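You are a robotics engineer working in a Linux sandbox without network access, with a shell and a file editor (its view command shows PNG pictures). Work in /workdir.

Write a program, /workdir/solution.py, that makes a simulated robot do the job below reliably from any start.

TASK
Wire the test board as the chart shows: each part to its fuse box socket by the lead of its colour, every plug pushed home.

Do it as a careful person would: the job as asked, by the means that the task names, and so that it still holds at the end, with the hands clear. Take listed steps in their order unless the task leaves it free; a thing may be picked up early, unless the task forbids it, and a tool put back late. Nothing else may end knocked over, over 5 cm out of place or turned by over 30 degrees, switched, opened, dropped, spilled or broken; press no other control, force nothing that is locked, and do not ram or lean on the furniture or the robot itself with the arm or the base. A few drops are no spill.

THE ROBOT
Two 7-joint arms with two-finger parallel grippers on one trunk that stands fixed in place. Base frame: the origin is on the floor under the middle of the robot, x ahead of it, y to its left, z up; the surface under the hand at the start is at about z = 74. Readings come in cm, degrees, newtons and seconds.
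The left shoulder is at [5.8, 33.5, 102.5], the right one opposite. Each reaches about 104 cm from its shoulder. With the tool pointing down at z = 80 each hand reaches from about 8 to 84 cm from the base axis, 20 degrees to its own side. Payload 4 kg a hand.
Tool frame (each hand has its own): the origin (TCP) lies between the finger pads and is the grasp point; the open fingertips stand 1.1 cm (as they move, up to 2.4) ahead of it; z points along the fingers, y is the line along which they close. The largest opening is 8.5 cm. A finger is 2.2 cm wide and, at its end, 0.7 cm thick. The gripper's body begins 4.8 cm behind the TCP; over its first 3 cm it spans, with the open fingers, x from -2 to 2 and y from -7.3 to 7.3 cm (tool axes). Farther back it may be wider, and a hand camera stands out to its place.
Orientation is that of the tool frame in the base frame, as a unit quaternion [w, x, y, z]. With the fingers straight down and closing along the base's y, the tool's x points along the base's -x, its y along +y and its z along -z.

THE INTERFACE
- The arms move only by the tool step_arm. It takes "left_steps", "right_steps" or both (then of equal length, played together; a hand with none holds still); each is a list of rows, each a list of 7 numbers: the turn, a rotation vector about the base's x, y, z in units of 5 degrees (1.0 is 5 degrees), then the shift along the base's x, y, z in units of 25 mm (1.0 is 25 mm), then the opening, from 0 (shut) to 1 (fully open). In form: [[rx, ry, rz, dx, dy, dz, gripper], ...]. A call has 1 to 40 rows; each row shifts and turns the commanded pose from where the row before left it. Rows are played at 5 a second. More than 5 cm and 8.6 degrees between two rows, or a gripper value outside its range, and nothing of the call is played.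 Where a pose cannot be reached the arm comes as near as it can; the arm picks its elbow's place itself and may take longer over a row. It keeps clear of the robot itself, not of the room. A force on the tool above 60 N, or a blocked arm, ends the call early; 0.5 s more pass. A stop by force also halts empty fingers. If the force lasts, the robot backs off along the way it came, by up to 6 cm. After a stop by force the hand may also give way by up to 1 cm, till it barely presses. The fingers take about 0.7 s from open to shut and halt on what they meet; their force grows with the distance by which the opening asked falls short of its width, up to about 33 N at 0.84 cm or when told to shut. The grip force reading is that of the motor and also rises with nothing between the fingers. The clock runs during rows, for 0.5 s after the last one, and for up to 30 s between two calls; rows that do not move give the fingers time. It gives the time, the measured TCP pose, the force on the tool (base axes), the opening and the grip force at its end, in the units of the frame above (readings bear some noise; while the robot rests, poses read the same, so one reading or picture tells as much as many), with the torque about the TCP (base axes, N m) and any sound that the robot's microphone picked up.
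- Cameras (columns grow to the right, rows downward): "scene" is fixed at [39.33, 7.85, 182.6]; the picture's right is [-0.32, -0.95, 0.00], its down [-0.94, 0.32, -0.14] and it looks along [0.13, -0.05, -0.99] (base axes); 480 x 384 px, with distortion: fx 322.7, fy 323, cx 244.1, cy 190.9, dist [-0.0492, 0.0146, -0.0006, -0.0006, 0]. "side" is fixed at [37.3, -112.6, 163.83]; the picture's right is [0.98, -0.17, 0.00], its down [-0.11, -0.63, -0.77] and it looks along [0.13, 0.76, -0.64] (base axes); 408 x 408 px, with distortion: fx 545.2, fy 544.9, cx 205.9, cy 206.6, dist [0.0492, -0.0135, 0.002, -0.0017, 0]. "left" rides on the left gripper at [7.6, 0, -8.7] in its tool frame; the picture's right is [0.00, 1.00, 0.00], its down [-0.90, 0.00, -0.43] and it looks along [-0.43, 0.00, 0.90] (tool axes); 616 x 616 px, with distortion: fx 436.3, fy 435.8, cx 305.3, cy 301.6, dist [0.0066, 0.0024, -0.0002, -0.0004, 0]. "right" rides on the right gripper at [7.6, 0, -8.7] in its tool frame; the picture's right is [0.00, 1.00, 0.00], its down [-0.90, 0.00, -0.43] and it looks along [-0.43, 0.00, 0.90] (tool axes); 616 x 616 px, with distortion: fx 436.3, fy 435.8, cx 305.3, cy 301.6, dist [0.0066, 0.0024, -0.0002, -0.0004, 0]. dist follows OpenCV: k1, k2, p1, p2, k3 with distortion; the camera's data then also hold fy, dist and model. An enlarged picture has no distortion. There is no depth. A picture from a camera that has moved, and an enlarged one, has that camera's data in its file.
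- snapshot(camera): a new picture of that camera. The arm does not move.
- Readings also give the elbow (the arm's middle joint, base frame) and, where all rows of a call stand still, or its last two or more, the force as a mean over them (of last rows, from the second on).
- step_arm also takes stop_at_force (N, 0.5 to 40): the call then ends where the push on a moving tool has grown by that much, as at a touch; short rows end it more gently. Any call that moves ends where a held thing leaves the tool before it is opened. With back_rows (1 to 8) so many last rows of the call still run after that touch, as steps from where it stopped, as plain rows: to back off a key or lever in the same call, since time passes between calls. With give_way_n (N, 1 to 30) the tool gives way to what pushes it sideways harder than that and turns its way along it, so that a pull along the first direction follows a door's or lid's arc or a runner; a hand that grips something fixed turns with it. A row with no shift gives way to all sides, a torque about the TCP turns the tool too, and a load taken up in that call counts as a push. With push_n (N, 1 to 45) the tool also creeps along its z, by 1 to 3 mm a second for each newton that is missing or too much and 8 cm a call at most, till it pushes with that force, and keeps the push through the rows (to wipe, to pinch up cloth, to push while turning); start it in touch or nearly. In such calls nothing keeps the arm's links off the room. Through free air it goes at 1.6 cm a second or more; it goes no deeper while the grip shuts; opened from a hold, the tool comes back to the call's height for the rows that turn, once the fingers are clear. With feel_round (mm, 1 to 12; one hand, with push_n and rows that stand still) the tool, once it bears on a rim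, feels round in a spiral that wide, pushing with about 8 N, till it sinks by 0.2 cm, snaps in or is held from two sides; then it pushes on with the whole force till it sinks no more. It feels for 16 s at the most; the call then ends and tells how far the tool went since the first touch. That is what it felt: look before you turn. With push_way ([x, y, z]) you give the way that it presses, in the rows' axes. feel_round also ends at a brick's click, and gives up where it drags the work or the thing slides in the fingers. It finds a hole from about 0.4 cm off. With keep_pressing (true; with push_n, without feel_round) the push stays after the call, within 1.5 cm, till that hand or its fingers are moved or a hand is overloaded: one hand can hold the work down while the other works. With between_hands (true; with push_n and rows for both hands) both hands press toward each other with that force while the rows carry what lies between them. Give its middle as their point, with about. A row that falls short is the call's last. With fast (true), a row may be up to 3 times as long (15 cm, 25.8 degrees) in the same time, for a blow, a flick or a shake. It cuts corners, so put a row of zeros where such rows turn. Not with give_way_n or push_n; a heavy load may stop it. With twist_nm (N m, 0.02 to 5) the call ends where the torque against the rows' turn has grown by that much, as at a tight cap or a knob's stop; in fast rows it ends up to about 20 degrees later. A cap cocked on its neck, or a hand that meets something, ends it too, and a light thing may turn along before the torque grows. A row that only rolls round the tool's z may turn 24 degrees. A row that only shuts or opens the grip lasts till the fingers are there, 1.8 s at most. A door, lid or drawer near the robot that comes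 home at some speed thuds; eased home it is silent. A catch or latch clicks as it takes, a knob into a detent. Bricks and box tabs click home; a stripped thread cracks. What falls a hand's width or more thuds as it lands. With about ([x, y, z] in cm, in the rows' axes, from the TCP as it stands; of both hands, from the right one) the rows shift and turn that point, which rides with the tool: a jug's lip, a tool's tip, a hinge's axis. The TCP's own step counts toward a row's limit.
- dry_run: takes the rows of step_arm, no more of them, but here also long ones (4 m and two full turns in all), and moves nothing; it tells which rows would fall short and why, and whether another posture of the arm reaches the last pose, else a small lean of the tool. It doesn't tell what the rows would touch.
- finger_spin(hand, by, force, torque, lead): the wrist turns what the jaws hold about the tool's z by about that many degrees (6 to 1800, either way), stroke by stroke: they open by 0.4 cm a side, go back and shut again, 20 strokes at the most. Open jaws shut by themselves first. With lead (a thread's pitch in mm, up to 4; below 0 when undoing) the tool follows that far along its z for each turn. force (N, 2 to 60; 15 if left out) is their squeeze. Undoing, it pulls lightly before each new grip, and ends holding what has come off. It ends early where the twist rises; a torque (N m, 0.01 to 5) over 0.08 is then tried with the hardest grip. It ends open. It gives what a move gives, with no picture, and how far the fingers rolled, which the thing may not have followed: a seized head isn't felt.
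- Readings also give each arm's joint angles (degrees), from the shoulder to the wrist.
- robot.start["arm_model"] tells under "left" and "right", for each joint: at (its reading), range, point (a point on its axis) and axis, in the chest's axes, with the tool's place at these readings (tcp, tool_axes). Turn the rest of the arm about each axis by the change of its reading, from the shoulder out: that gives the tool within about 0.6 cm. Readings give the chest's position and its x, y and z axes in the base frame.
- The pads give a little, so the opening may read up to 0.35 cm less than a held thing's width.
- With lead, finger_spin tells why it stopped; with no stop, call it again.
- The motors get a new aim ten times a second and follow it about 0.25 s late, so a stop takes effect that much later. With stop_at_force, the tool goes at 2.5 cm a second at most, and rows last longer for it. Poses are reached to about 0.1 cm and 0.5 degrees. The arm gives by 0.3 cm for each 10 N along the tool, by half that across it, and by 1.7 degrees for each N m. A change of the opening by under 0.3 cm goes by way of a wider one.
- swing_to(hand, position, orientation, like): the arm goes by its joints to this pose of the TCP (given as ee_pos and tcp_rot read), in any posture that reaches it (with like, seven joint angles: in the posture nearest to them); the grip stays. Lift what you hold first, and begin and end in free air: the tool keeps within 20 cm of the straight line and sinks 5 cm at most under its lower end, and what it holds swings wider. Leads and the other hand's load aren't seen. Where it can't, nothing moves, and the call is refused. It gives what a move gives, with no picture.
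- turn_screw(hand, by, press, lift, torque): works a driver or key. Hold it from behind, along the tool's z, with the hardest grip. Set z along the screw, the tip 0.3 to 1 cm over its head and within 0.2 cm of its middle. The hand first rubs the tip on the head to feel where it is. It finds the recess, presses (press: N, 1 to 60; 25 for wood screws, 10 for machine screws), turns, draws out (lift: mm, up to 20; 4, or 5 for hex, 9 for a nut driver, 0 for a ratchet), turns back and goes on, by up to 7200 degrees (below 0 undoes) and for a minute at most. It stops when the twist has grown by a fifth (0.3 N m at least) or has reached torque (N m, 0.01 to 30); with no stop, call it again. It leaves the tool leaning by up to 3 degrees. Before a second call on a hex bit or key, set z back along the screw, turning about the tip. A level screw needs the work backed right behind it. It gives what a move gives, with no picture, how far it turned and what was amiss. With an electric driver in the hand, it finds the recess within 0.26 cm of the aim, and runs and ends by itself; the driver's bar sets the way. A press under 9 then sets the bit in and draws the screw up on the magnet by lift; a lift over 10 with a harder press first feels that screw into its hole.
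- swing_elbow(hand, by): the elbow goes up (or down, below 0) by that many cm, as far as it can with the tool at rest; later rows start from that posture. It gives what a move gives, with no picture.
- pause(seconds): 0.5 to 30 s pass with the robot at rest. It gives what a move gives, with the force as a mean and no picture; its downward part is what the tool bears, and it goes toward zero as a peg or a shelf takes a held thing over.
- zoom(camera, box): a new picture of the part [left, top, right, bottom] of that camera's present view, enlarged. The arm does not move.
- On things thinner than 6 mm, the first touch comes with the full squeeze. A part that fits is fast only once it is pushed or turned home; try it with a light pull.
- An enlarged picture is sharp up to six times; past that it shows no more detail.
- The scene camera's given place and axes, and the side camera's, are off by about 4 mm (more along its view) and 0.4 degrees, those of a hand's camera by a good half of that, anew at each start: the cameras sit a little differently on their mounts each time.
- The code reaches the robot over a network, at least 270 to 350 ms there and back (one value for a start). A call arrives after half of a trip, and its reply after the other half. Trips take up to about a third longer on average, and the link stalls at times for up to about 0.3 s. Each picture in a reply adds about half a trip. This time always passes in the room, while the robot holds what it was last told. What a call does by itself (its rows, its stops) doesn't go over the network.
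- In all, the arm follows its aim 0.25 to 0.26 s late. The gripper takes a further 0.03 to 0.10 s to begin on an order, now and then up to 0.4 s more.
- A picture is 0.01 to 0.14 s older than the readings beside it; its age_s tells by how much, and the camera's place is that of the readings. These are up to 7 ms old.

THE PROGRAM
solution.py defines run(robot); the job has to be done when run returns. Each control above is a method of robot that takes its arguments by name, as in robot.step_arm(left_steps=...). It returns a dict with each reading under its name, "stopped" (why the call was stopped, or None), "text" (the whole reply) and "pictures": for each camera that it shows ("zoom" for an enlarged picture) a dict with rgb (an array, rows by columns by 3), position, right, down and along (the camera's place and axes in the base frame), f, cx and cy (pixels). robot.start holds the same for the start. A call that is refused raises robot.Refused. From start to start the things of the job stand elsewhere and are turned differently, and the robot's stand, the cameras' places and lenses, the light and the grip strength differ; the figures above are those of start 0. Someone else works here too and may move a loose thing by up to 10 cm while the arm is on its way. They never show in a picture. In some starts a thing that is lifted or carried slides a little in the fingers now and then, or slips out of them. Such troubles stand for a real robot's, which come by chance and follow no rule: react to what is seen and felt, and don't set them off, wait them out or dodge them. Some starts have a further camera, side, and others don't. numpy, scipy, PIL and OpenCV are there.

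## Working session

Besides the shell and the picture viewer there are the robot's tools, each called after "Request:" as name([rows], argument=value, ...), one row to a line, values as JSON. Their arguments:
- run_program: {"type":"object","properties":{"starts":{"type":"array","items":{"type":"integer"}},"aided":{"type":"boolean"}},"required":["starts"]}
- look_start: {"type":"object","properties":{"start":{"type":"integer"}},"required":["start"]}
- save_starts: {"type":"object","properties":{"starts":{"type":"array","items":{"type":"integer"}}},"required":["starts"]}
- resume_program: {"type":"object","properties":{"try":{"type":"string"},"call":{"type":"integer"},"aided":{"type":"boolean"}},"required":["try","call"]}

Start 0 reads:
t: 0.0
left_ee_pos: [49.6, 22.25, 100.4]
left_tcp_rot: [0.0, 0.0, 1.0, 0.0]
left_ft_force: [-0.1, 0.2, 0.3]
left_torque: [-0.02, 0.01, -0.01]
left_grip_width: 8.55
left_finger_force: 0.0
left_joint angles: [-26.5, 38.9, -71.9, 86.6, 37.1, 81.5, 132.8]
left_elbow: [28.81, 45.53, 135.63]
right_ee_pos: [51.16, -18.35, 99.95]
right_tcp_rot: [0.0, 0.0, 1.0, 0.0]
right_ft_force: [0.2, -0.1, 0.3]
right_torque: [0.02, 0.0, 0.0]
right_grip_width: 8.52
right_finger_force: 0.0
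right_joint angles: [-10.7, 32.4, -47.7, 82.3, 24.1, 75.9, 141.6]
right_elbow: [27.43, -37.76, 137.98]
chest position: [-0.01, -0.0, 102.49]
chest axes: [[1.0, 0.0, 0.0], [0.0, 1.0, 0.0], [0.0, 0.0, 1.0]]
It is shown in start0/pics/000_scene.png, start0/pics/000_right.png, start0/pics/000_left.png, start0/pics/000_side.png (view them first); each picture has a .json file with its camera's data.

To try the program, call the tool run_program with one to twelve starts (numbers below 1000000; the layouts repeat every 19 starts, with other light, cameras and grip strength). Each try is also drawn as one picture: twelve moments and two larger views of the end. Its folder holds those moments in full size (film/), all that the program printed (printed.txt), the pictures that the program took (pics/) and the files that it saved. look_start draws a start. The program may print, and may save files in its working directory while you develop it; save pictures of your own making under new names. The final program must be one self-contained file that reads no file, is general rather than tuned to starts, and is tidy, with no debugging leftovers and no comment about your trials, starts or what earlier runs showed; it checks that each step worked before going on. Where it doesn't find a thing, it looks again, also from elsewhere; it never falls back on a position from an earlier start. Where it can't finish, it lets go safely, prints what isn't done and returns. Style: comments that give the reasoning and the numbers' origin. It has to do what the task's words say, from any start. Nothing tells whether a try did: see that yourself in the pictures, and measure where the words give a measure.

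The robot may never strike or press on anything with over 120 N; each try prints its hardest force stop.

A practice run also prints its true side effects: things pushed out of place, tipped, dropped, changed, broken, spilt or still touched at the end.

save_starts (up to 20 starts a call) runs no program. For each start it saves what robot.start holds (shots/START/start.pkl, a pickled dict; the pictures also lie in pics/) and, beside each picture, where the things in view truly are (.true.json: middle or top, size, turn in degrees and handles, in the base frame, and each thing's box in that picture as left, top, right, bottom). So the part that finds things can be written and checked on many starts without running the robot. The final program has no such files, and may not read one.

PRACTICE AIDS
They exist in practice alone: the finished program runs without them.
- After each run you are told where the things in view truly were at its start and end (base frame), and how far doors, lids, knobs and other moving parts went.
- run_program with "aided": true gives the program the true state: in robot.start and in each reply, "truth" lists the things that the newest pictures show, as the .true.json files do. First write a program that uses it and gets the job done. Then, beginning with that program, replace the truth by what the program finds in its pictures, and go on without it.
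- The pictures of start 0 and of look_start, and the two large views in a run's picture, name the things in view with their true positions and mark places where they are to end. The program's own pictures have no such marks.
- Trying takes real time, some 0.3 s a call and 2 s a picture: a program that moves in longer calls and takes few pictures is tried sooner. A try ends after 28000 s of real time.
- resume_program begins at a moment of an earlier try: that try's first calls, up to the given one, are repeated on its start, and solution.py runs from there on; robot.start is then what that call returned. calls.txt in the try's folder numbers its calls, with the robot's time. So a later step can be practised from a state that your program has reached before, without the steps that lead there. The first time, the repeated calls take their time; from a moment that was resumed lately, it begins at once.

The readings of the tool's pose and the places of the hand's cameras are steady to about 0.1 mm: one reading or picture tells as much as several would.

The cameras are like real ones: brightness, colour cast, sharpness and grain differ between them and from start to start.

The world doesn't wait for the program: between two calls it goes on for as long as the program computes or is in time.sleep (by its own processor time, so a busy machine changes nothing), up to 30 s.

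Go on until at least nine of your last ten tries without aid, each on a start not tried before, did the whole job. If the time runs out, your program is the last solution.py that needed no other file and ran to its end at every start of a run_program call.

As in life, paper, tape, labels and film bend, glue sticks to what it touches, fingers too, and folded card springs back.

```bash
cd /workdir; ls -laR . | head -60; nproc; free -g; python3 -c "import cv2, scipy, numpy; print(cv2.__version__, scipy.__version__, numpy.__version__)"
```

```text
.:
total 16
drwxr-xr-x  4 agent agent 4096 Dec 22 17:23 .
drwxr-xr-x 22 root  root  4096 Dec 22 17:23 ..
drwxr-xr-x  2 agent agent 4096 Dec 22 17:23 pics
drwxr-xr-x  3 agent agent 4096 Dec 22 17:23 start0

./pics:
total 8
drwxr-xr-x 2 agent agent 4096 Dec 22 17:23 .
drwxr-xr-x 4 agent agent 4096 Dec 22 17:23 ..

./start0:
total 12
drwxr-xr-x 3 agent agent 4096 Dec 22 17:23 .
drwxr-xr-x 4 agent agent 4096 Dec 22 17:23 ..
drwxr-xr-x 2 agent agent 4096 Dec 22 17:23 pics

./start0/pics:
total 1400
drwxr-xr-x 2 agent agent   4096 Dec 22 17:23 .
drwxr-xr-x 3 agent agent   4096 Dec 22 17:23 ..
-rw-r--r-- 1 agent agent    269 Jan  1  1970 000_left.json
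-rw-r--r-- 1 agent agent 434981 Jan  1  1970 000_left.png
-rw-r--r-- 1 agent agent    272 Jan  1  1970 000_right.json
-rw-r--r-- 1 agent agent 461857 Jan  1  1970 000_right.png
-rw-r--r-- 1 agent agent    269 Jan  1  1970 000_scene.json
-rw-r--r-- 1 agent agent 265599 Jan  1  1970 000_scene.png
-rw-r--r-- 1 agent agent    272 Jan  1  1970 000_side.json
-rw-r--r-- 1 agent agent 241380 Jan  1  1970 000_side.png
2
               total        used        free      shared  buff/cache   available
Mem:               3           0           3           0           0           3
Swap:              0           0           0
4.12.0 1.16.1 2.3.5
```

View /workdir/start0/pics/000_scene.png

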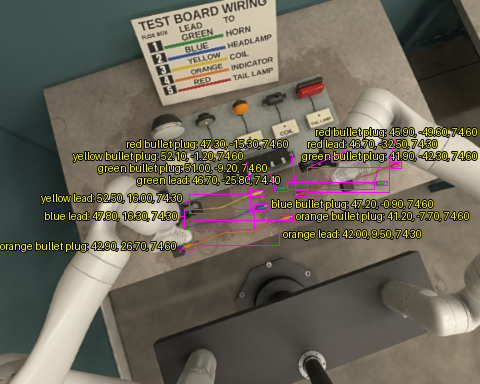

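View /workdir/start0/pics/000_right.png

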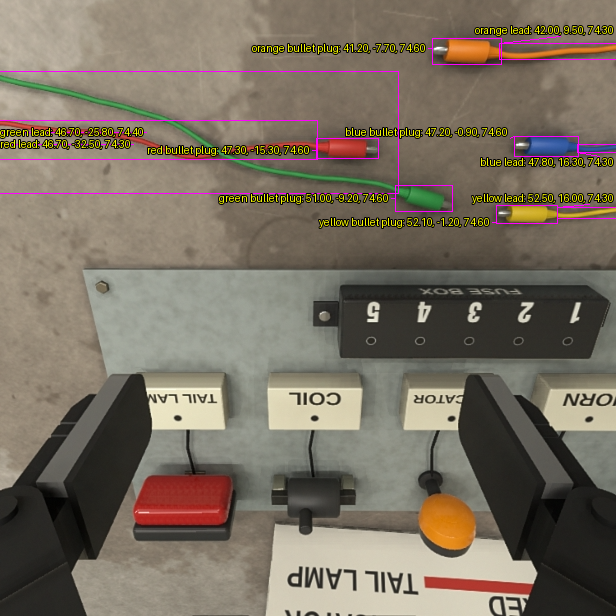

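View /workdir/start0/pics/000_left.png

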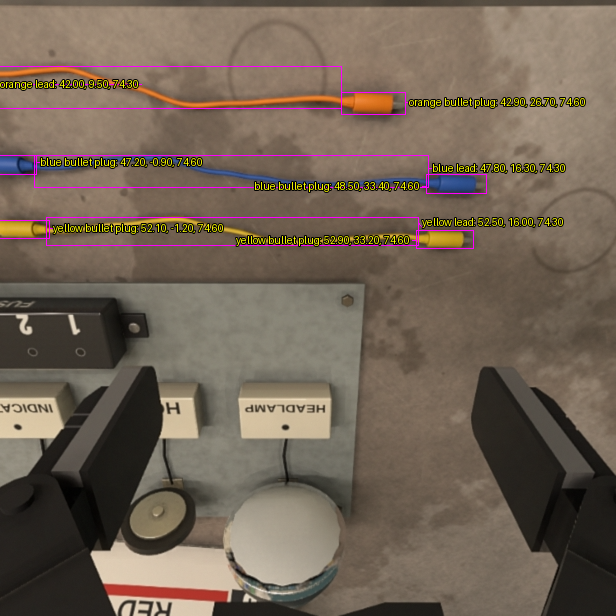

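View /workdir/start0/pics/000_side.png

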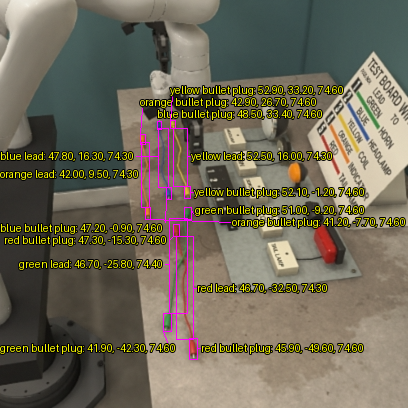

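Request:
save_starts(starts=[0,1,2,3,4,5,6,7,8,9,10,11,12,13,14,15,16,17,18])

```text
shots/0: start.pkl, pics/000_scene.true.json, pics/000_right.true.json, pics/000_left.true.json, pics/000_side.true.json
shots/1: start.pkl, pics/000_scene.true.json, pics/000_right.true.json, pics/000_left.true.json, pics/000_side.true.json
shots/2: start.pkl, pics/000_scene.true.json, pics/000_right.true.json, pics/000_left.true.json, pics/000_side.true.json
shots/3: start.pkl, pics/000_scene.true.json, pics/000_right.true.json, pics/000_left.true.json, pics/000_side.true.json
shots/4: start.pkl, pics/000_scene.true.json, pics/000_right.true.json, pics/000_left.true.json, pics/000_side.true.json
shots/5: start.pkl, pics/000_scene.true.json, pics/000_right.true.json, pics/000_left.true.json, pics/000_side.true.json
shots/6: start.pkl, pics/000_scene.true.json, pics/000_right.true.json, pics/000_left.true.json, pics/000_side.true.json
shots/7: start.pkl, pics/000_scene.true.json, pics/000_right.true.json, pics/000_left.true.json, pics/000_side.true.json
shots/8: start.pkl, pics/000_scene.true.json, pics/000_right.true.json, pics/000_left.true.json, pics/000_side.true.json
shots/9: start.pkl, pics/000_scene.true.json, pics/000_right.true.json, pics/000_left.true.json, pics/000_side.true.json
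shots/10: start.pkl, pics/000_scene.true.json, pics/000_right.true.json, pics/000_left.true.json, pics/000_side.true.json
shots/11: start.pkl, pics/000_scene.true.json, pics/000_right.true.json, pics/000_left.true.json, pics/000_side.true.json
shots/12: start.pkl, pics/000_scene.true.json, pics/000_right.true.json, pics/000_left.true.json, pics/000_side.true.json
shots/13: start.pkl, pics/000_scene.true.json, pics/000_right.true.json, pics/000_left.true.json, pics/000_side.true.json
shots/14: start.pkl, pics/000_scene.true.json, pics/000_right.true.json, pics/000_left.true.json, pics/000_side.true.json
shots/15: start.pkl, pics/000_scene.true.json, pics/000_right.true.json, pics/000_left.true.json, pics/000_side.true.json
shots/16: start.pkl, pics/000_scene.true.json, pics/000_right.true.json, pics/000_left.true.json, pics/000_side.true.json
shots/17: start.pkl, pics/000_scene.true.json, pics/000_right.true.json, pics/000_left.true.json, pics/000_side.true.json
shots/18: start.pkl, pics/000_scene.true.json, pics/000_right.true.json, pics/000_left.true.json, pics/000_side.true.json
```

```bash
cd /workdir; cat start0/pics/*.json; ls -R shots | head -40
```

```text
{"position": [41.98, 22.28, 109.19], "right": [-0.0013, 1.0, 0.0], "down": [0.9022, 0.0011, 0.4314], "along": [0.4314, 0.0006, -0.9022], "f": 436.3, "cx": 305.3, "cy": 301.6, "fy": 435.8, "dist": [0.0066, 0.0024, -0.0002, -0.0004, 0], "model": "radial", "age_s": 0.099}{"position": [43.41, -18.42, 108.71], "right": [-0.0009, 1.0, -0.0002], "down": [0.9024, 0.0008, 0.431], "along": [0.431, 0.0002, -0.9024], "f": 436.3, "cx": 305.3, "cy": 301.6, "fy": 435.8, "dist": [0.0066, 0.0024, -0.0002, -0.0004, 0], "model": "radial", "age_s": 0.081}{"position": [39.33, 7.85, 182.6], "right": [-0.32, -0.9474, 0.0], "down": [-0.938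, 0.3168, -0.141], "along": [0.1336, -0.0451, -0.99], "f": 322.7, "cx": 244.1, "cy": 190.9, "fy": 323.0, "dist": [-0.0492, 0.0146, -0.0006, -0.0006, 0], "model": "radial", "age_s": 0.081}{"position": [37.3, -112.6, 163.83], "right": [0.9847, -0.1745, 0.0], "down": [-0.112, -0.632, -0.7669], "along": [0.1338, 0.7551, -0.6418], "f": 545.2, "cx": 205.9, "cy": 206.6, "fy": 544.9, "dist": [0.0492, -0.0135, 0.002, -0.0017, 0], "model": "radial", "age_s": 0.098}shots:
0
1
10
11
12
13
14
15
16
17
18
2
3
4
5
6
7
8
9

shots/0:
pics
start.pkl

shots/0/pics:
000_left.json
000_left.png
000_left.true.json
000_right.json
000_right.png
000_right.true.json
000_scene.json
000_scene.png
000_scene.true.json
000_side.json
000_side.png
000_side.true.json

shots/1:
```

```bash
cd /workdir; cat shots/0/pics/000_scene.true.json; echo; python3 -c "
import pickle
d=pickle.load(open('shots/0/start.pkl','rb'))
for k,v in d.items():
    if k=='pictures':
        for c,p in v.items(): print(c,{a:(b if a!='rgb' else b.shape) for a,b in p.items()})
    else: print(k,repr(v))
"
```

```text
{"time_s": 0.0, "things": [{"name": "blue lead", "centre": [47.8, 16.3, 74.3], "corners": [[47.3, 1.2, 74.6], [47.3, 1.2, 74.6], [48.5, 31.4, 74.6], [48.5, 31.4, 74.6]], "top_z": 74.6, "box": [184, 209, 254, 229]}, {"name": "blue bullet plug", "centre": [48.5, 33.4, 74.6], "size": [1.3, 1.3, 4.6], "yaw": 177.0, "tilt": 90, "foot_top_z": [73.9, 75.4]}, {"name": "blue bullet plug", "centre": [47.2, -0.9, 74.6], "size": [1.3, 1.3, 4.6], "yaw": -2.0, "tilt": 90, "foot_top_z": [73.9, 75.4], "box": [254, 204, 267, 210]}, {"name": "green lead", "centre": [46.7, -25.8, 74.4], "corners": [[42.4, -40.3, 74.6], [42.4, -40.3, 74.6], [50.4, -11.2, 74.6], [50.4, -11.2, 74.6]], "top_z": 74.6, "box": [287, 182, 374, 189]}, {"name":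 "green bullet plug", "centre": [51.0, -9.2, 74.6], "size": [1.3, 1.3, 4.6], "yaw": -15.0, "tilt": 90, "foot_top_z": [73.9, 75.4], "box": [274, 187, 287, 191]}, {"name": "green bullet plug", "centre": [41.9, -42.3, 74.6], "size": [1.3, 1.3, 4.6], "yaw": 164.0, "tilt": 90, "foot_top_z": [73.9, 75.4], "box": [374, 181, 387, 185]}, {"name": "orange lead", "centre": [42.0, 9.5, 74.3], "corners": [[41.3, -5.6, 74.6], [41.3, -5.6, 74.6], [42.8, 24.6, 74.6], [42.8, 24.6, 74.6]], "top_z": 74.6, "box": [193, 220, 279, 245]}, {"name": "orange bullet plug", "centre": [42.9, 26.7, 74.6], "size": [1.3, 1.3, 4.6], "yaw": 176.0, "tilt": 90, "foot_top_z": [73.9, 75.4], "box": [183, 243, 193, 249]}, {"name": "orange bullet plug", "centre": [41.2, -7.7, 74.6], "size": [1.3, 1.3, 4.6], "yaw": -2.0, "tilt": 90, "foot_top_z": [73.9, 75.4], "box": [279, 215, 292, 220]}, {"name": "yellow lead", "centre": [52.5, 16.0, 74.3], "corners": [[52.2, 0.9, 74.6], [52.2, 0.9, 74.6], [52.9, 31.1, 74.6], [52.9, 31.1, 74.6]], "top_z": 74.6, "box": [189, 194, 250, 213]}, {"name": "yellow bullet plug", "centre": [52.9, 33.2, 74.6], "size": [1.3, 1.3, 4.6], "yaw": 178.0, "tilt": 90, "foot_top_z": [73.9, 75.4]}, {"name": "yellow bullet plug", "centre": [52.1, -1.2, 74.6], "size": [1.3, 1.3, 4.6], "yaw": -1.0, "tilt": 90, "foot_top_z": [73.9, 75.4], "box": [250, 190, 263, 196]}, {"name": "red lead", "centre": [46.7, -32.5, 74.3], "corners": [[46.0, -47.5, 74.6], [46.0, -47.5, 74.6], [47.2, -17.4, 74.6], [47.2, -17.4, 74.6]], "top_z": 74.6, "box": [307, 167, 389, 192]}, {"name": "red bullet plug", "centre": [47.3, -15.3, 74.6], "size": [1.3, 1.3, 4.6], "yaw": -2.0, "tilt": 90, "foot_top_z": [73.9, 75.4], "box": [295, 190, 307, 196]}, {"name": "red bullet plug", "centre": [45.9, -49.6, 74.6], "size": [1.3, 1.3, 4.6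], "yaw": 177.0, "tilt": 90, "foot_top_z": [73.9, 75.4], "box": [389, 162, 401, 168]}]}
stopped None
text 't: 0.0\nleft_ee_pos: [49.6, 22.25, 100.4]\nleft_tcp_rot: [0.0, 0.0, 1.0, 0.0]\nleft_ft_force: [-0.1, 0.2, 0.3]\nleft_torque: [-0.02, 0.01, -0.01]\nleft_grip_width: 8.55\nleft_finger_force: 0.0\nleft_joint angles: [-26.5, 38.9, -71.9, 86.6, 37.1, 81.5, 132.8]\nleft_elbow: [28.81, 45.53, 135.63]\nright_ee_pos: [51.16, -18.35, 99.95]\nright_tcp_rot: [0.0, 0.0, 1.0, 0.0]\nright_ft_force: [0.2, -0.1, 0.3]\nright_torque: [0.02, 0.0, 0.0]\nright_grip_width: 8.52\nright_finger_force: 0.0\nright_joint angles: [-10.7, 32.4, -47.7, 82.3, 24.1, 75.9, 141.6]\nright_elbow: [27.43, -37.76, 137.98]\nchest position: [-0.01, -0.0, 102.49]\nchest axes: [[1.0, 0.0, 0.0], [0.0, 1.0, 0.0], [0.0, 0.0, 1.0]]'
t 0.0
left_ee_pos [49.6, 22.25, 100.4]
left_tcp_rot [0.0, 0.0, 1.0, 0.0]
left_ft_force [-0.1, 0.2, 0.3]
left_torque [-0.02, 0.01, -0.01]
left_grip_width 8.55
left_finger_force 0.0
left_joint angles [-26.5, 38.9, -71.9, 86.6, 37.1, 81.5, 132.8]
left_elbow [28.81, 45.53, 135.63]
right_ee_pos [51.16, -18.35, 99.95]
right_tcp_rot [0.0, 0.0, 1.0, 0.0]
right_ft_force [0.2, -0.1, 0.3]
right_torque [0.02, 0.0, 0.0]
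right_grip_width 8.52
right_finger_force 0.0
right_joint angles [-10.7, 32.4, -47.7, 82.3, 24.1, 75.9, 141.6]
right_elbow [27.43, -37.76, 137.98]
chest position [-0.01, -0.0, 102.49]
chest axes [[1.0, 0.0, 0.0], [0.0, 1.0, 0.0], [0.0, 0.0, 1.0]]
scene {'position': array([ 39.33,   7.85, 182.6 ]), 'right': array([-0.32  , -0.9474,  0.    ]), 'down': array([-0.938 ,  0.3168, -0.141 ]), 'along': array([ 0.1336, -0.0451, -0.99  ]), 'f': 322.7, 'cx': 244.1, 'cy': 190.9, 'fy': 323.0, 'dist': array([-0.0492,  0.0146, -0.0006, -0.0006,  0.    ]), 'model': 'radial', 'age_s': 0.081, 'rgb': (384, 480, 3)}
right {'position': array([ 43.41, -18.42, 108.71]), 'right': array([-9.e-04,  1.e+00, -2.e-04]), 'down': array([9.024e-01, 8.000e-04, 4.310e-01]), 'along': array([ 4.310e-01,  2.000e-04, -9.024e-01]), 'f': 436.3, 'cx': 305.3, 'cy': 301.6, 'fy': 435.8, 'dist': array([ 0.0066,  0.0024, -0.0002, -0.0004,  0.    ]), 'model': 'radial', 'age_s': 0.081, 'rgb': (616, 616, 3)}
left {'position': array([ 41.98,  22.28, 109.19]), 'right': array([-0.0013,  1.    ,  0.    ]), 'down': array([0.9022, 0.0011, 0.4314]), 'along': array([ 4.314e-01,  6.000e-04, -9.022e-01]), 'f': 436.3, 'cx': 305.3, 'cy': 301.6, 'fy': 435.8, 'dist': array([ 0.0066,  0.0024, -0.0002, -0.0004,  0.    ]), 'model': 'radial', 'age_s': 0.099, 'rgb': (616, 616, 3)}
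side {'position': array([  37.3 , -112.6 ,  163.83]), 'right': array([ 0.9847, -0.1745,  0.    ]), 'down': array([-0.112 , -0.632 , -0.7669]), 'along': array([ 0.1338,  0.7551, -0.6418]), 'f': 545.2, 'cx': 205.9, 'cy': 206.6, 'fy': 544.9, 'dist': array([ 0.0492, -0.0135,  0.002 , -0.0017,  0.    ]), 'model': 'radial', 'age_s': 0.098, 'rgb': (408, 408, 3)}
arm_model {'left': {'at': [-26.5, 38.88, -71.93, 86.55, 37.13, 81.49, 132.85], 'range': [[-175.0, 175.0], [-126.0, 126.0], [-175.0, 175.0], [2.0, 145.0], [-175.0, 175.0], [-117.0, 117.0], [-175.0, 175.0]], 'point': [[6.0, 33.0, -12.84], [5.76, 33.48, 0.0], [17.29, 39.94, 16.38], [28.78, 45.45, 33.13], [42.47, 29.95, 30.44], [49.59, 22.26, 28.88], [49.59, 22.25, 12.13]], 'axis': [[0.0, 0.0, -1.0], [-0.4462, 0.8949, 0.0], [0.5618, 0.2801, 0.7784], [0.5238, 0.6078, -0.5968], [0.673, -0.7248, -0.1476], [0.7329, 0.6804, 0.0004], [0.0006, -0.0001, -1.0]], 'slides': [False, False, False, False, False, False, False], 'tcp': [49.59, 22.25, -2.07], 'tool_axes': [[-1.0, -0.0004, -0.0006], [-0.0004, 1.0, -0.0001], [0.0006, -0.0001, -1.0]]}, 'right': {'at': [-10.66, 32.36, -47.74, 82.26, 24.1, 75.94, 141.55], 'range': [[-175.0, 175.0], [-126.0, 126.0], [-175.0, 175.0], [2.0, 145.0], [-175.0, 175.0], [-117.0, 117.0], [-175.0, 175.0]], 'point': [[6.0, -33.0, -12.84], [5.9, -33.53, 0.0], [16.85, -36.24, 17.77], [27.6, -37.83, 35.79], [43.12, -24.76, 30.98], [51.16, -18.36, 28.41], [51.15, -18.34, 11.66]], 'axis': [[0.0, 0.0, 1.0], [0.185, 0.9827, 0.0], [-0.526, 0.099, -0.8447], [-0.4899, 0.7766, 0.3961], [-0.7597, -0.6032, 0.2429], [-0.6218, 0.7832, 0.0], [0.0, 0.0001, 1.0]], 'slides': [False, False, False, False, False, False, False], 'tcp': [51.15, -18.34, -2.54], 'tool_axes': [[-1.0, 0.0, 0.0], [0.0, 1.0, -0.0001], [0.0, -0.0001, -1.0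]]}}
```

```bash
cd /workdir; mkdir -p v; python3 -c "
import cv2,numpy as np
for n,rng in enumerate([range(0,6),range(6,12),range(12,19)]):
    ims=[cv2.resize(cv2.imread(f'shots/{i}/pics/000_scene.png'),(600,480),interpolation=cv2.INTER_CUBIC) for i in rng]
    for i,im in zip(rng,ims): cv2.putText(im,str(i),(5,30),0,1,(0,255,255),2)
    while len(ims)%3: ims.append(np.zeros_like(ims[0]))
    cv2.imwrite(f'v/scenes{n}.png',np.vstack([np.hstack(ims[j:j+3]) for j in range(0,len(ims),3)]))
"; for i in $(seq 0 18); do python3 -c "
import cv2;print($i,[cv2.imread('shots/$i/pics/000_%s.png'%c).shape for c in ['scene','left','right']])"; done
```

```text
0 [(384, 480, 3), (616, 616, 3), (616, 616, 3)]
1 [(384, 480, 3), (616, 616, 3), (616, 616, 3)]
2 [(384, 480, 3), (616, 616, 3), (616, 616, 3)]
3 [(384, 480, 3), (616, 616, 3), (616, 616, 3)]
4 [(384, 480, 3), (616, 616, 3), (616, 616, 3)]
5 [(384, 480, 3), (616, 616, 3), (616, 616, 3)]
6 [(384, 480, 3), (616, 616, 3), (616, 616, 3)]
7 [(384, 480, 3), (616, 616, 3), (616, 616, 3)]
8 [(384, 480, 3), (616, 616, 3), (616, 616, 3)]
9 [(384, 480, 3), (616, 616, 3), (616, 616, 3)]
10 [(384, 480, 3), (616, 616, 3), (616, 616, 3)]
11 [(384, 480, 3), (616, 616, 3), (616, 616, 3)]
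12 [(384, 480, 3), (616, 616, 3), (616, 616, 3)]
13 [(384, 480, 3), (616, 616, 3), (616, 616, 3)]
14 [(384, 480, 3), (616, 616, 3), (616, 616, 3)]
15 [(384, 480, 3), (616, 616, 3), (616, 616, 3)]
16 [(384, 480, 3), (616, 616, 3), (616, 616, 3)]
17 [(384, 480, 3), (616, 616, 3), (616, 616, 3)]
18 [(384, 480, 3), (616, 616, 3), (616, 616, 3)]
```

View /workdir/v/scenes0.png

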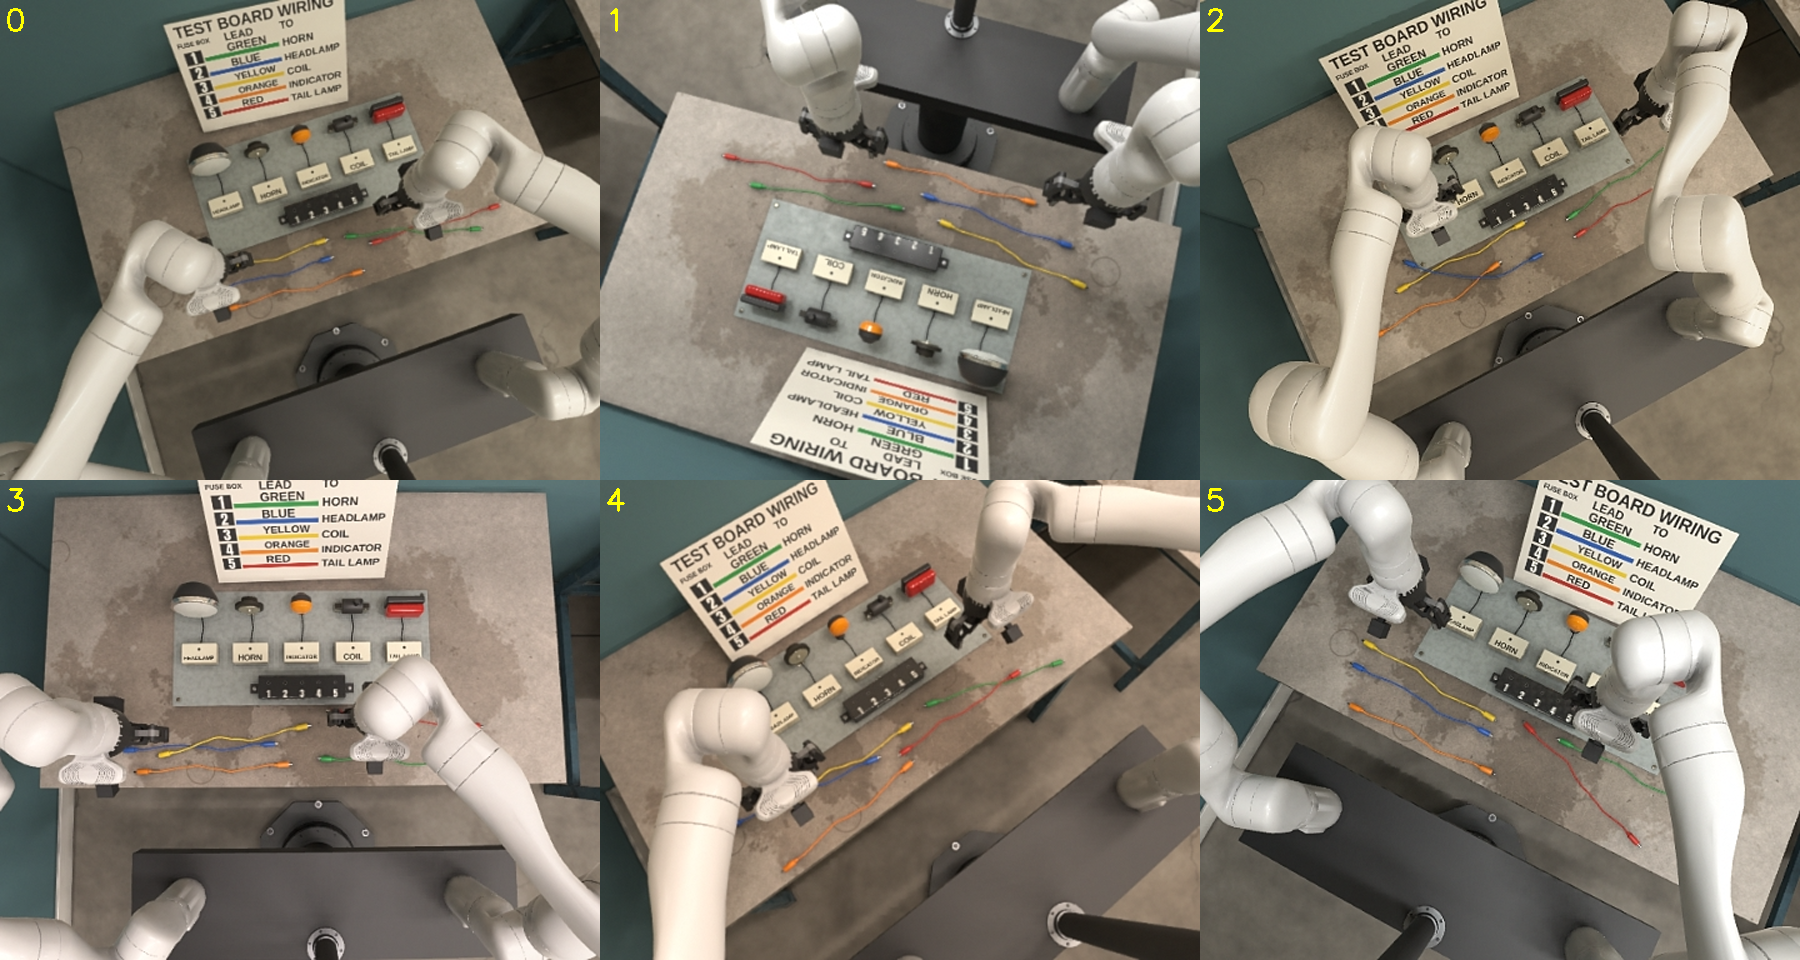

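View /workdir/v/scenes1.png

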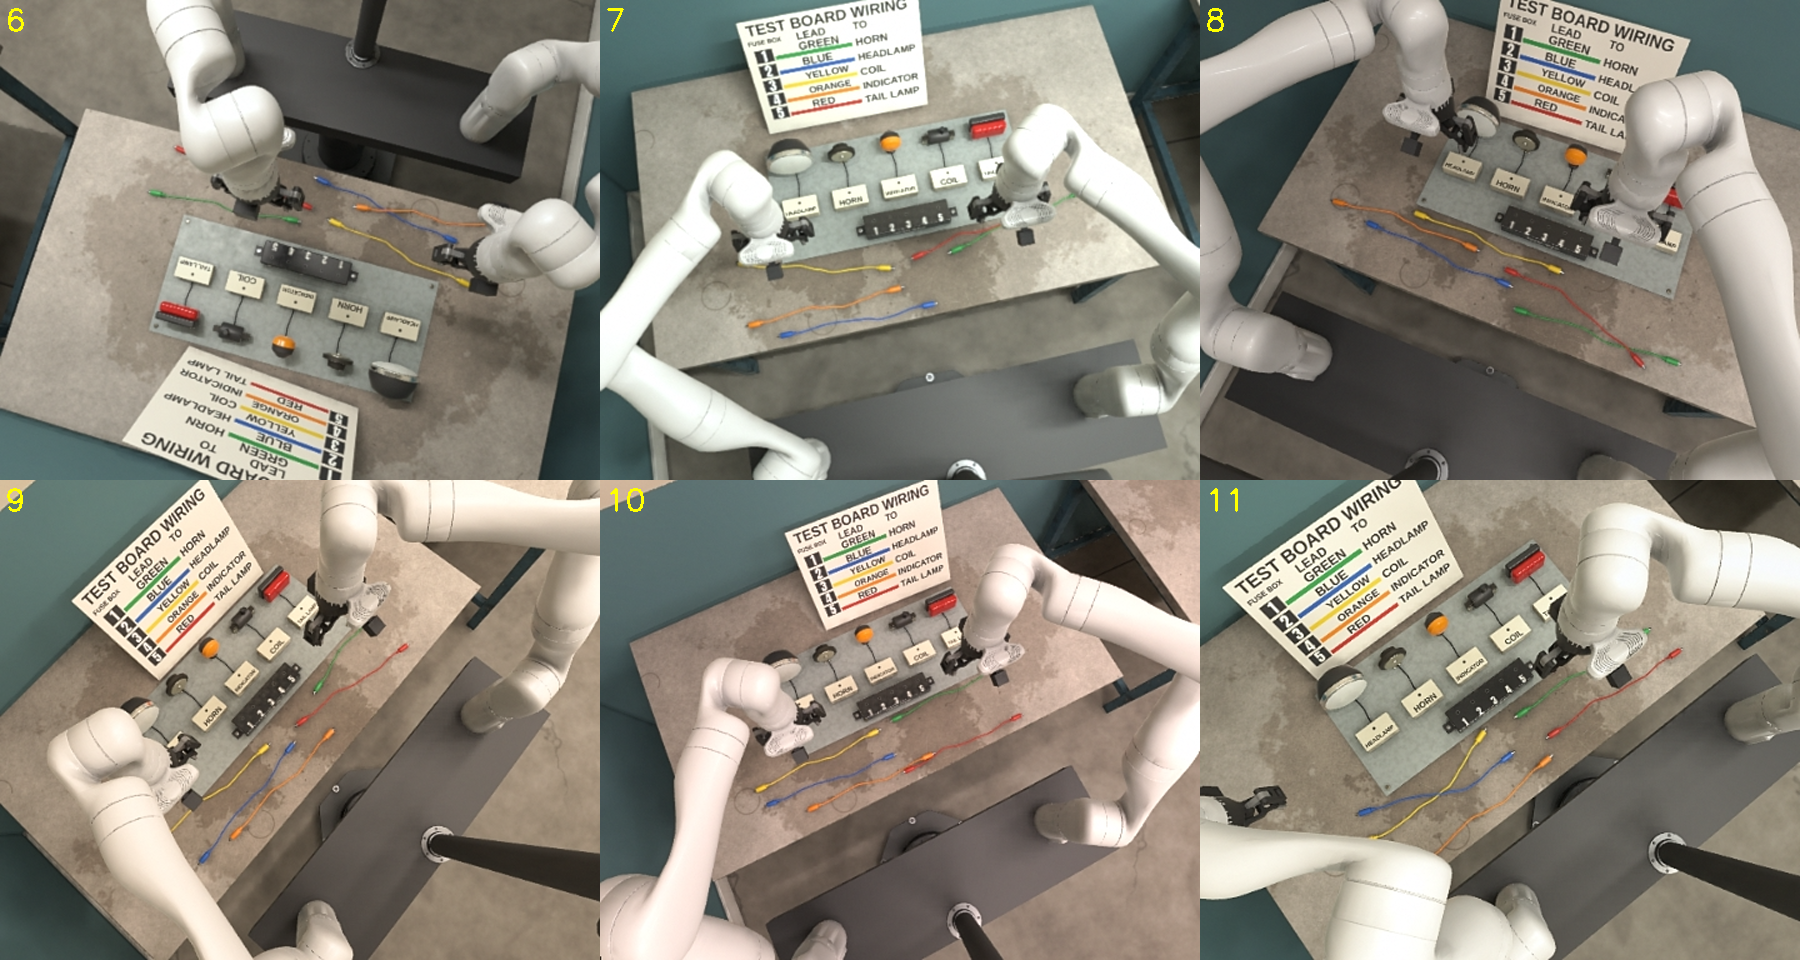

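View /workdir/v/scenes2.png

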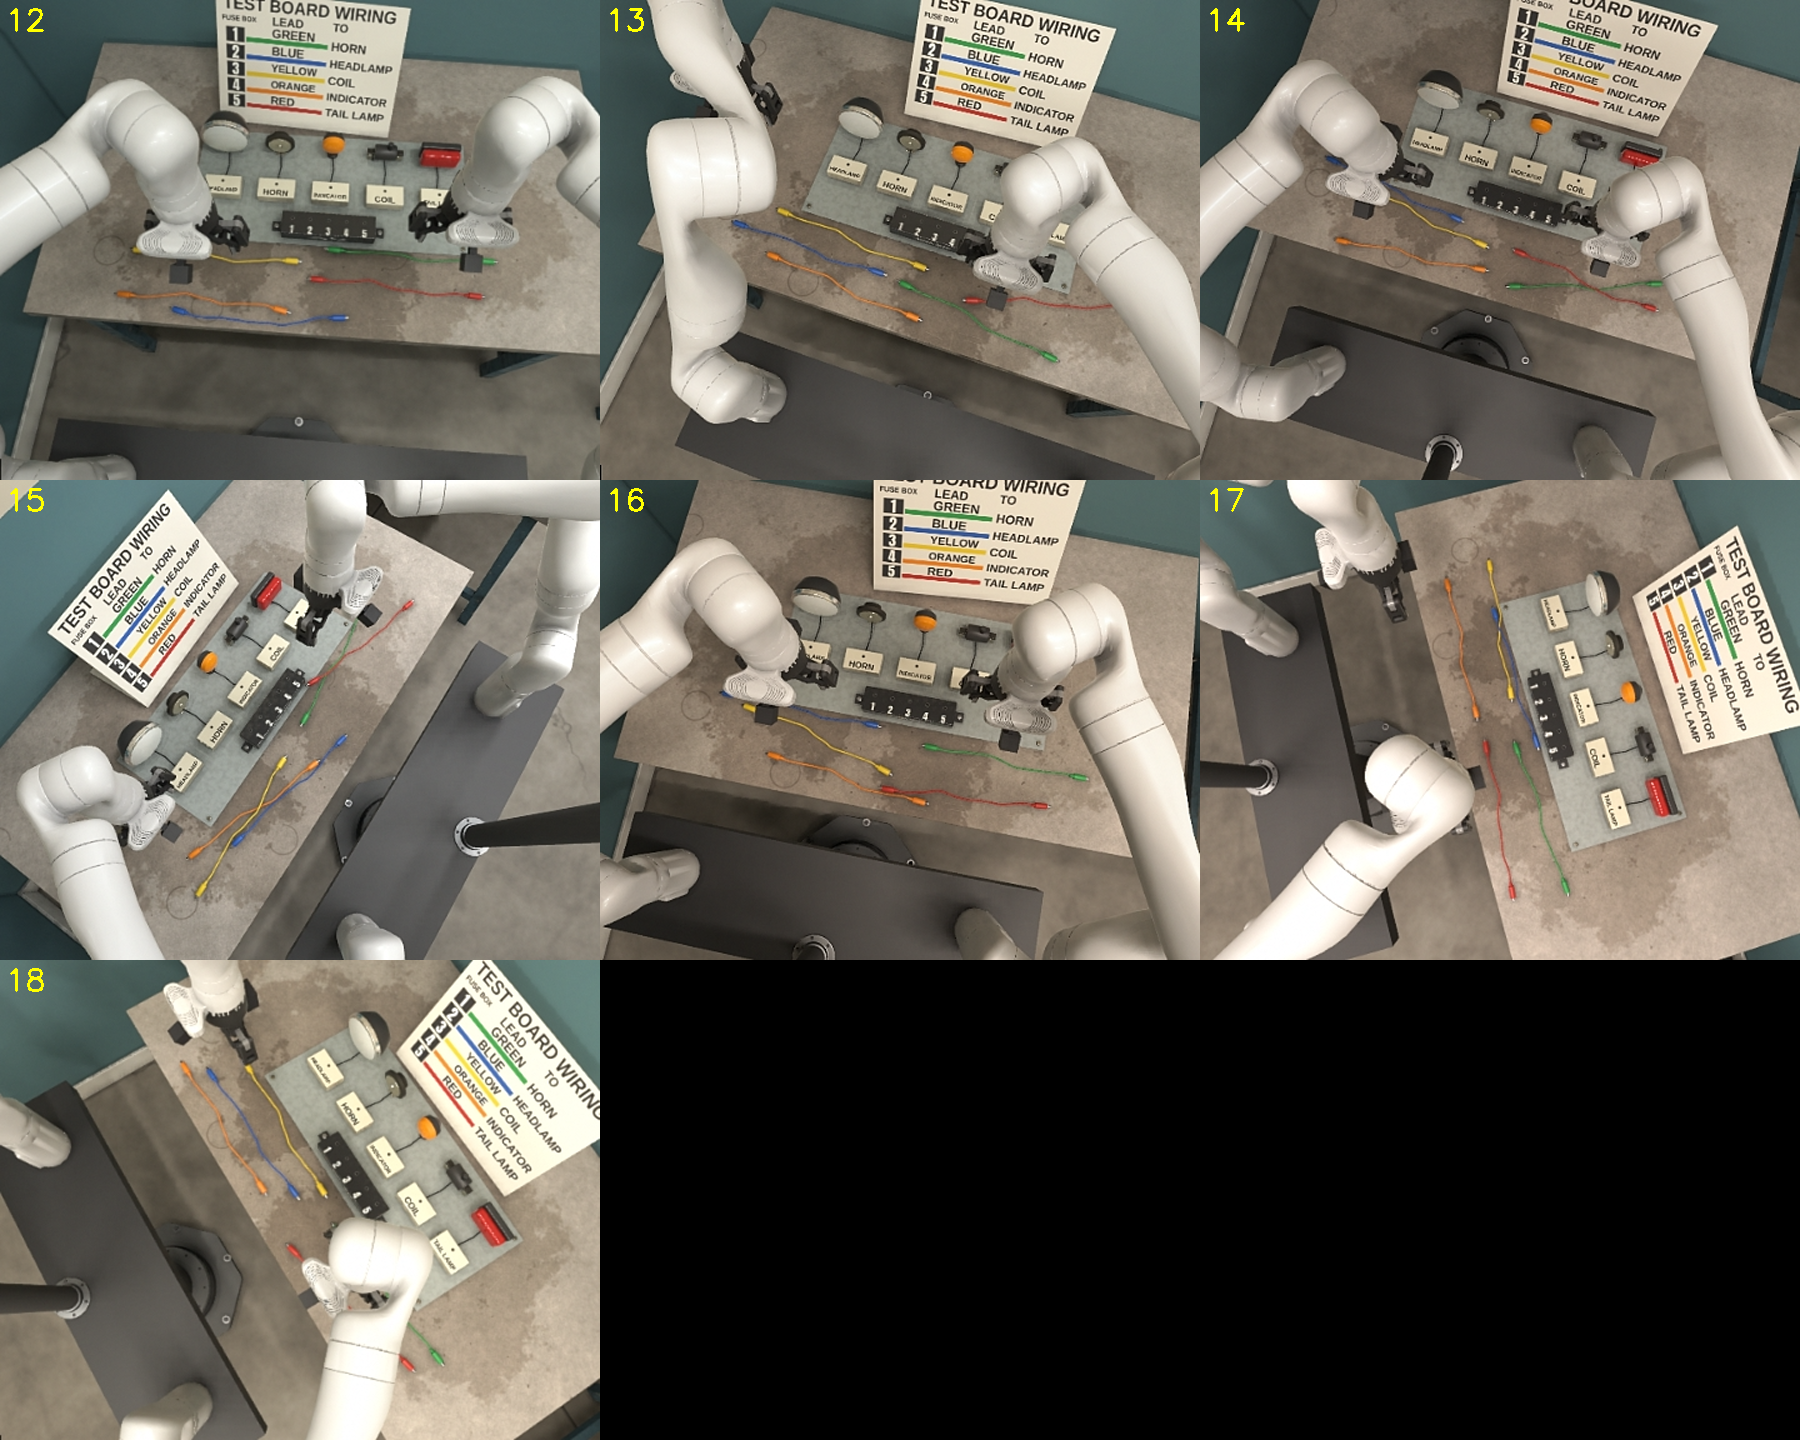

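```bash
cd /workdir; python3 -c "
import pickle,json,numpy as np
for i in range(19):
    d=pickle.load(open(f'shots/{i}/start.pkl','rb'))
    print(i,d['left_ee_pos'],d['left_tcp_rot'],d['right_ee_pos'],d['right_tcp_rot'],d['chest position'],[k for k in d if k in ('scene','side')], d['scene']['position'], d['left']['f'])
    print('   J',d['left_joint angles'],d['right_joint angles'])
    T={}
    for c in ['scene','left','right','side']:
        try: t=json.load(open(f'shots/{i}/pics/000_{c}.true.json'))
        except: continue
        for o in t['things']: T[(o['name'],tuple(o['centre']))]=o
    print('   ',' | '.join(f\"{k[0].split()[0][:3]} {k[1][0]:.0f},{k[1][1]:.0f},{k[1][2]:.1f} {o.get('yaw'):.0f}\" for k,o in sorted(T.items()) if 'plug' in k[0]))
    print('   ',set(k[0] for k in T if 'plug' not in k[0] and 'lead' not in k[0]))
"
```

```text
Traceback (most recent call last):
  File "<string>", line 5, in <module>
    print(i,d['left_ee_pos'],d['left_tcp_rot'],d['right_ee_pos'],d['right_tcp_rot'],d['chest position'],[k for k in d if k in ('scene','side')], d['scene']['position'], d['left']['f'])
                                                                                                                                                 ~^^^^^^^^^
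KeyError: 'scene'
```

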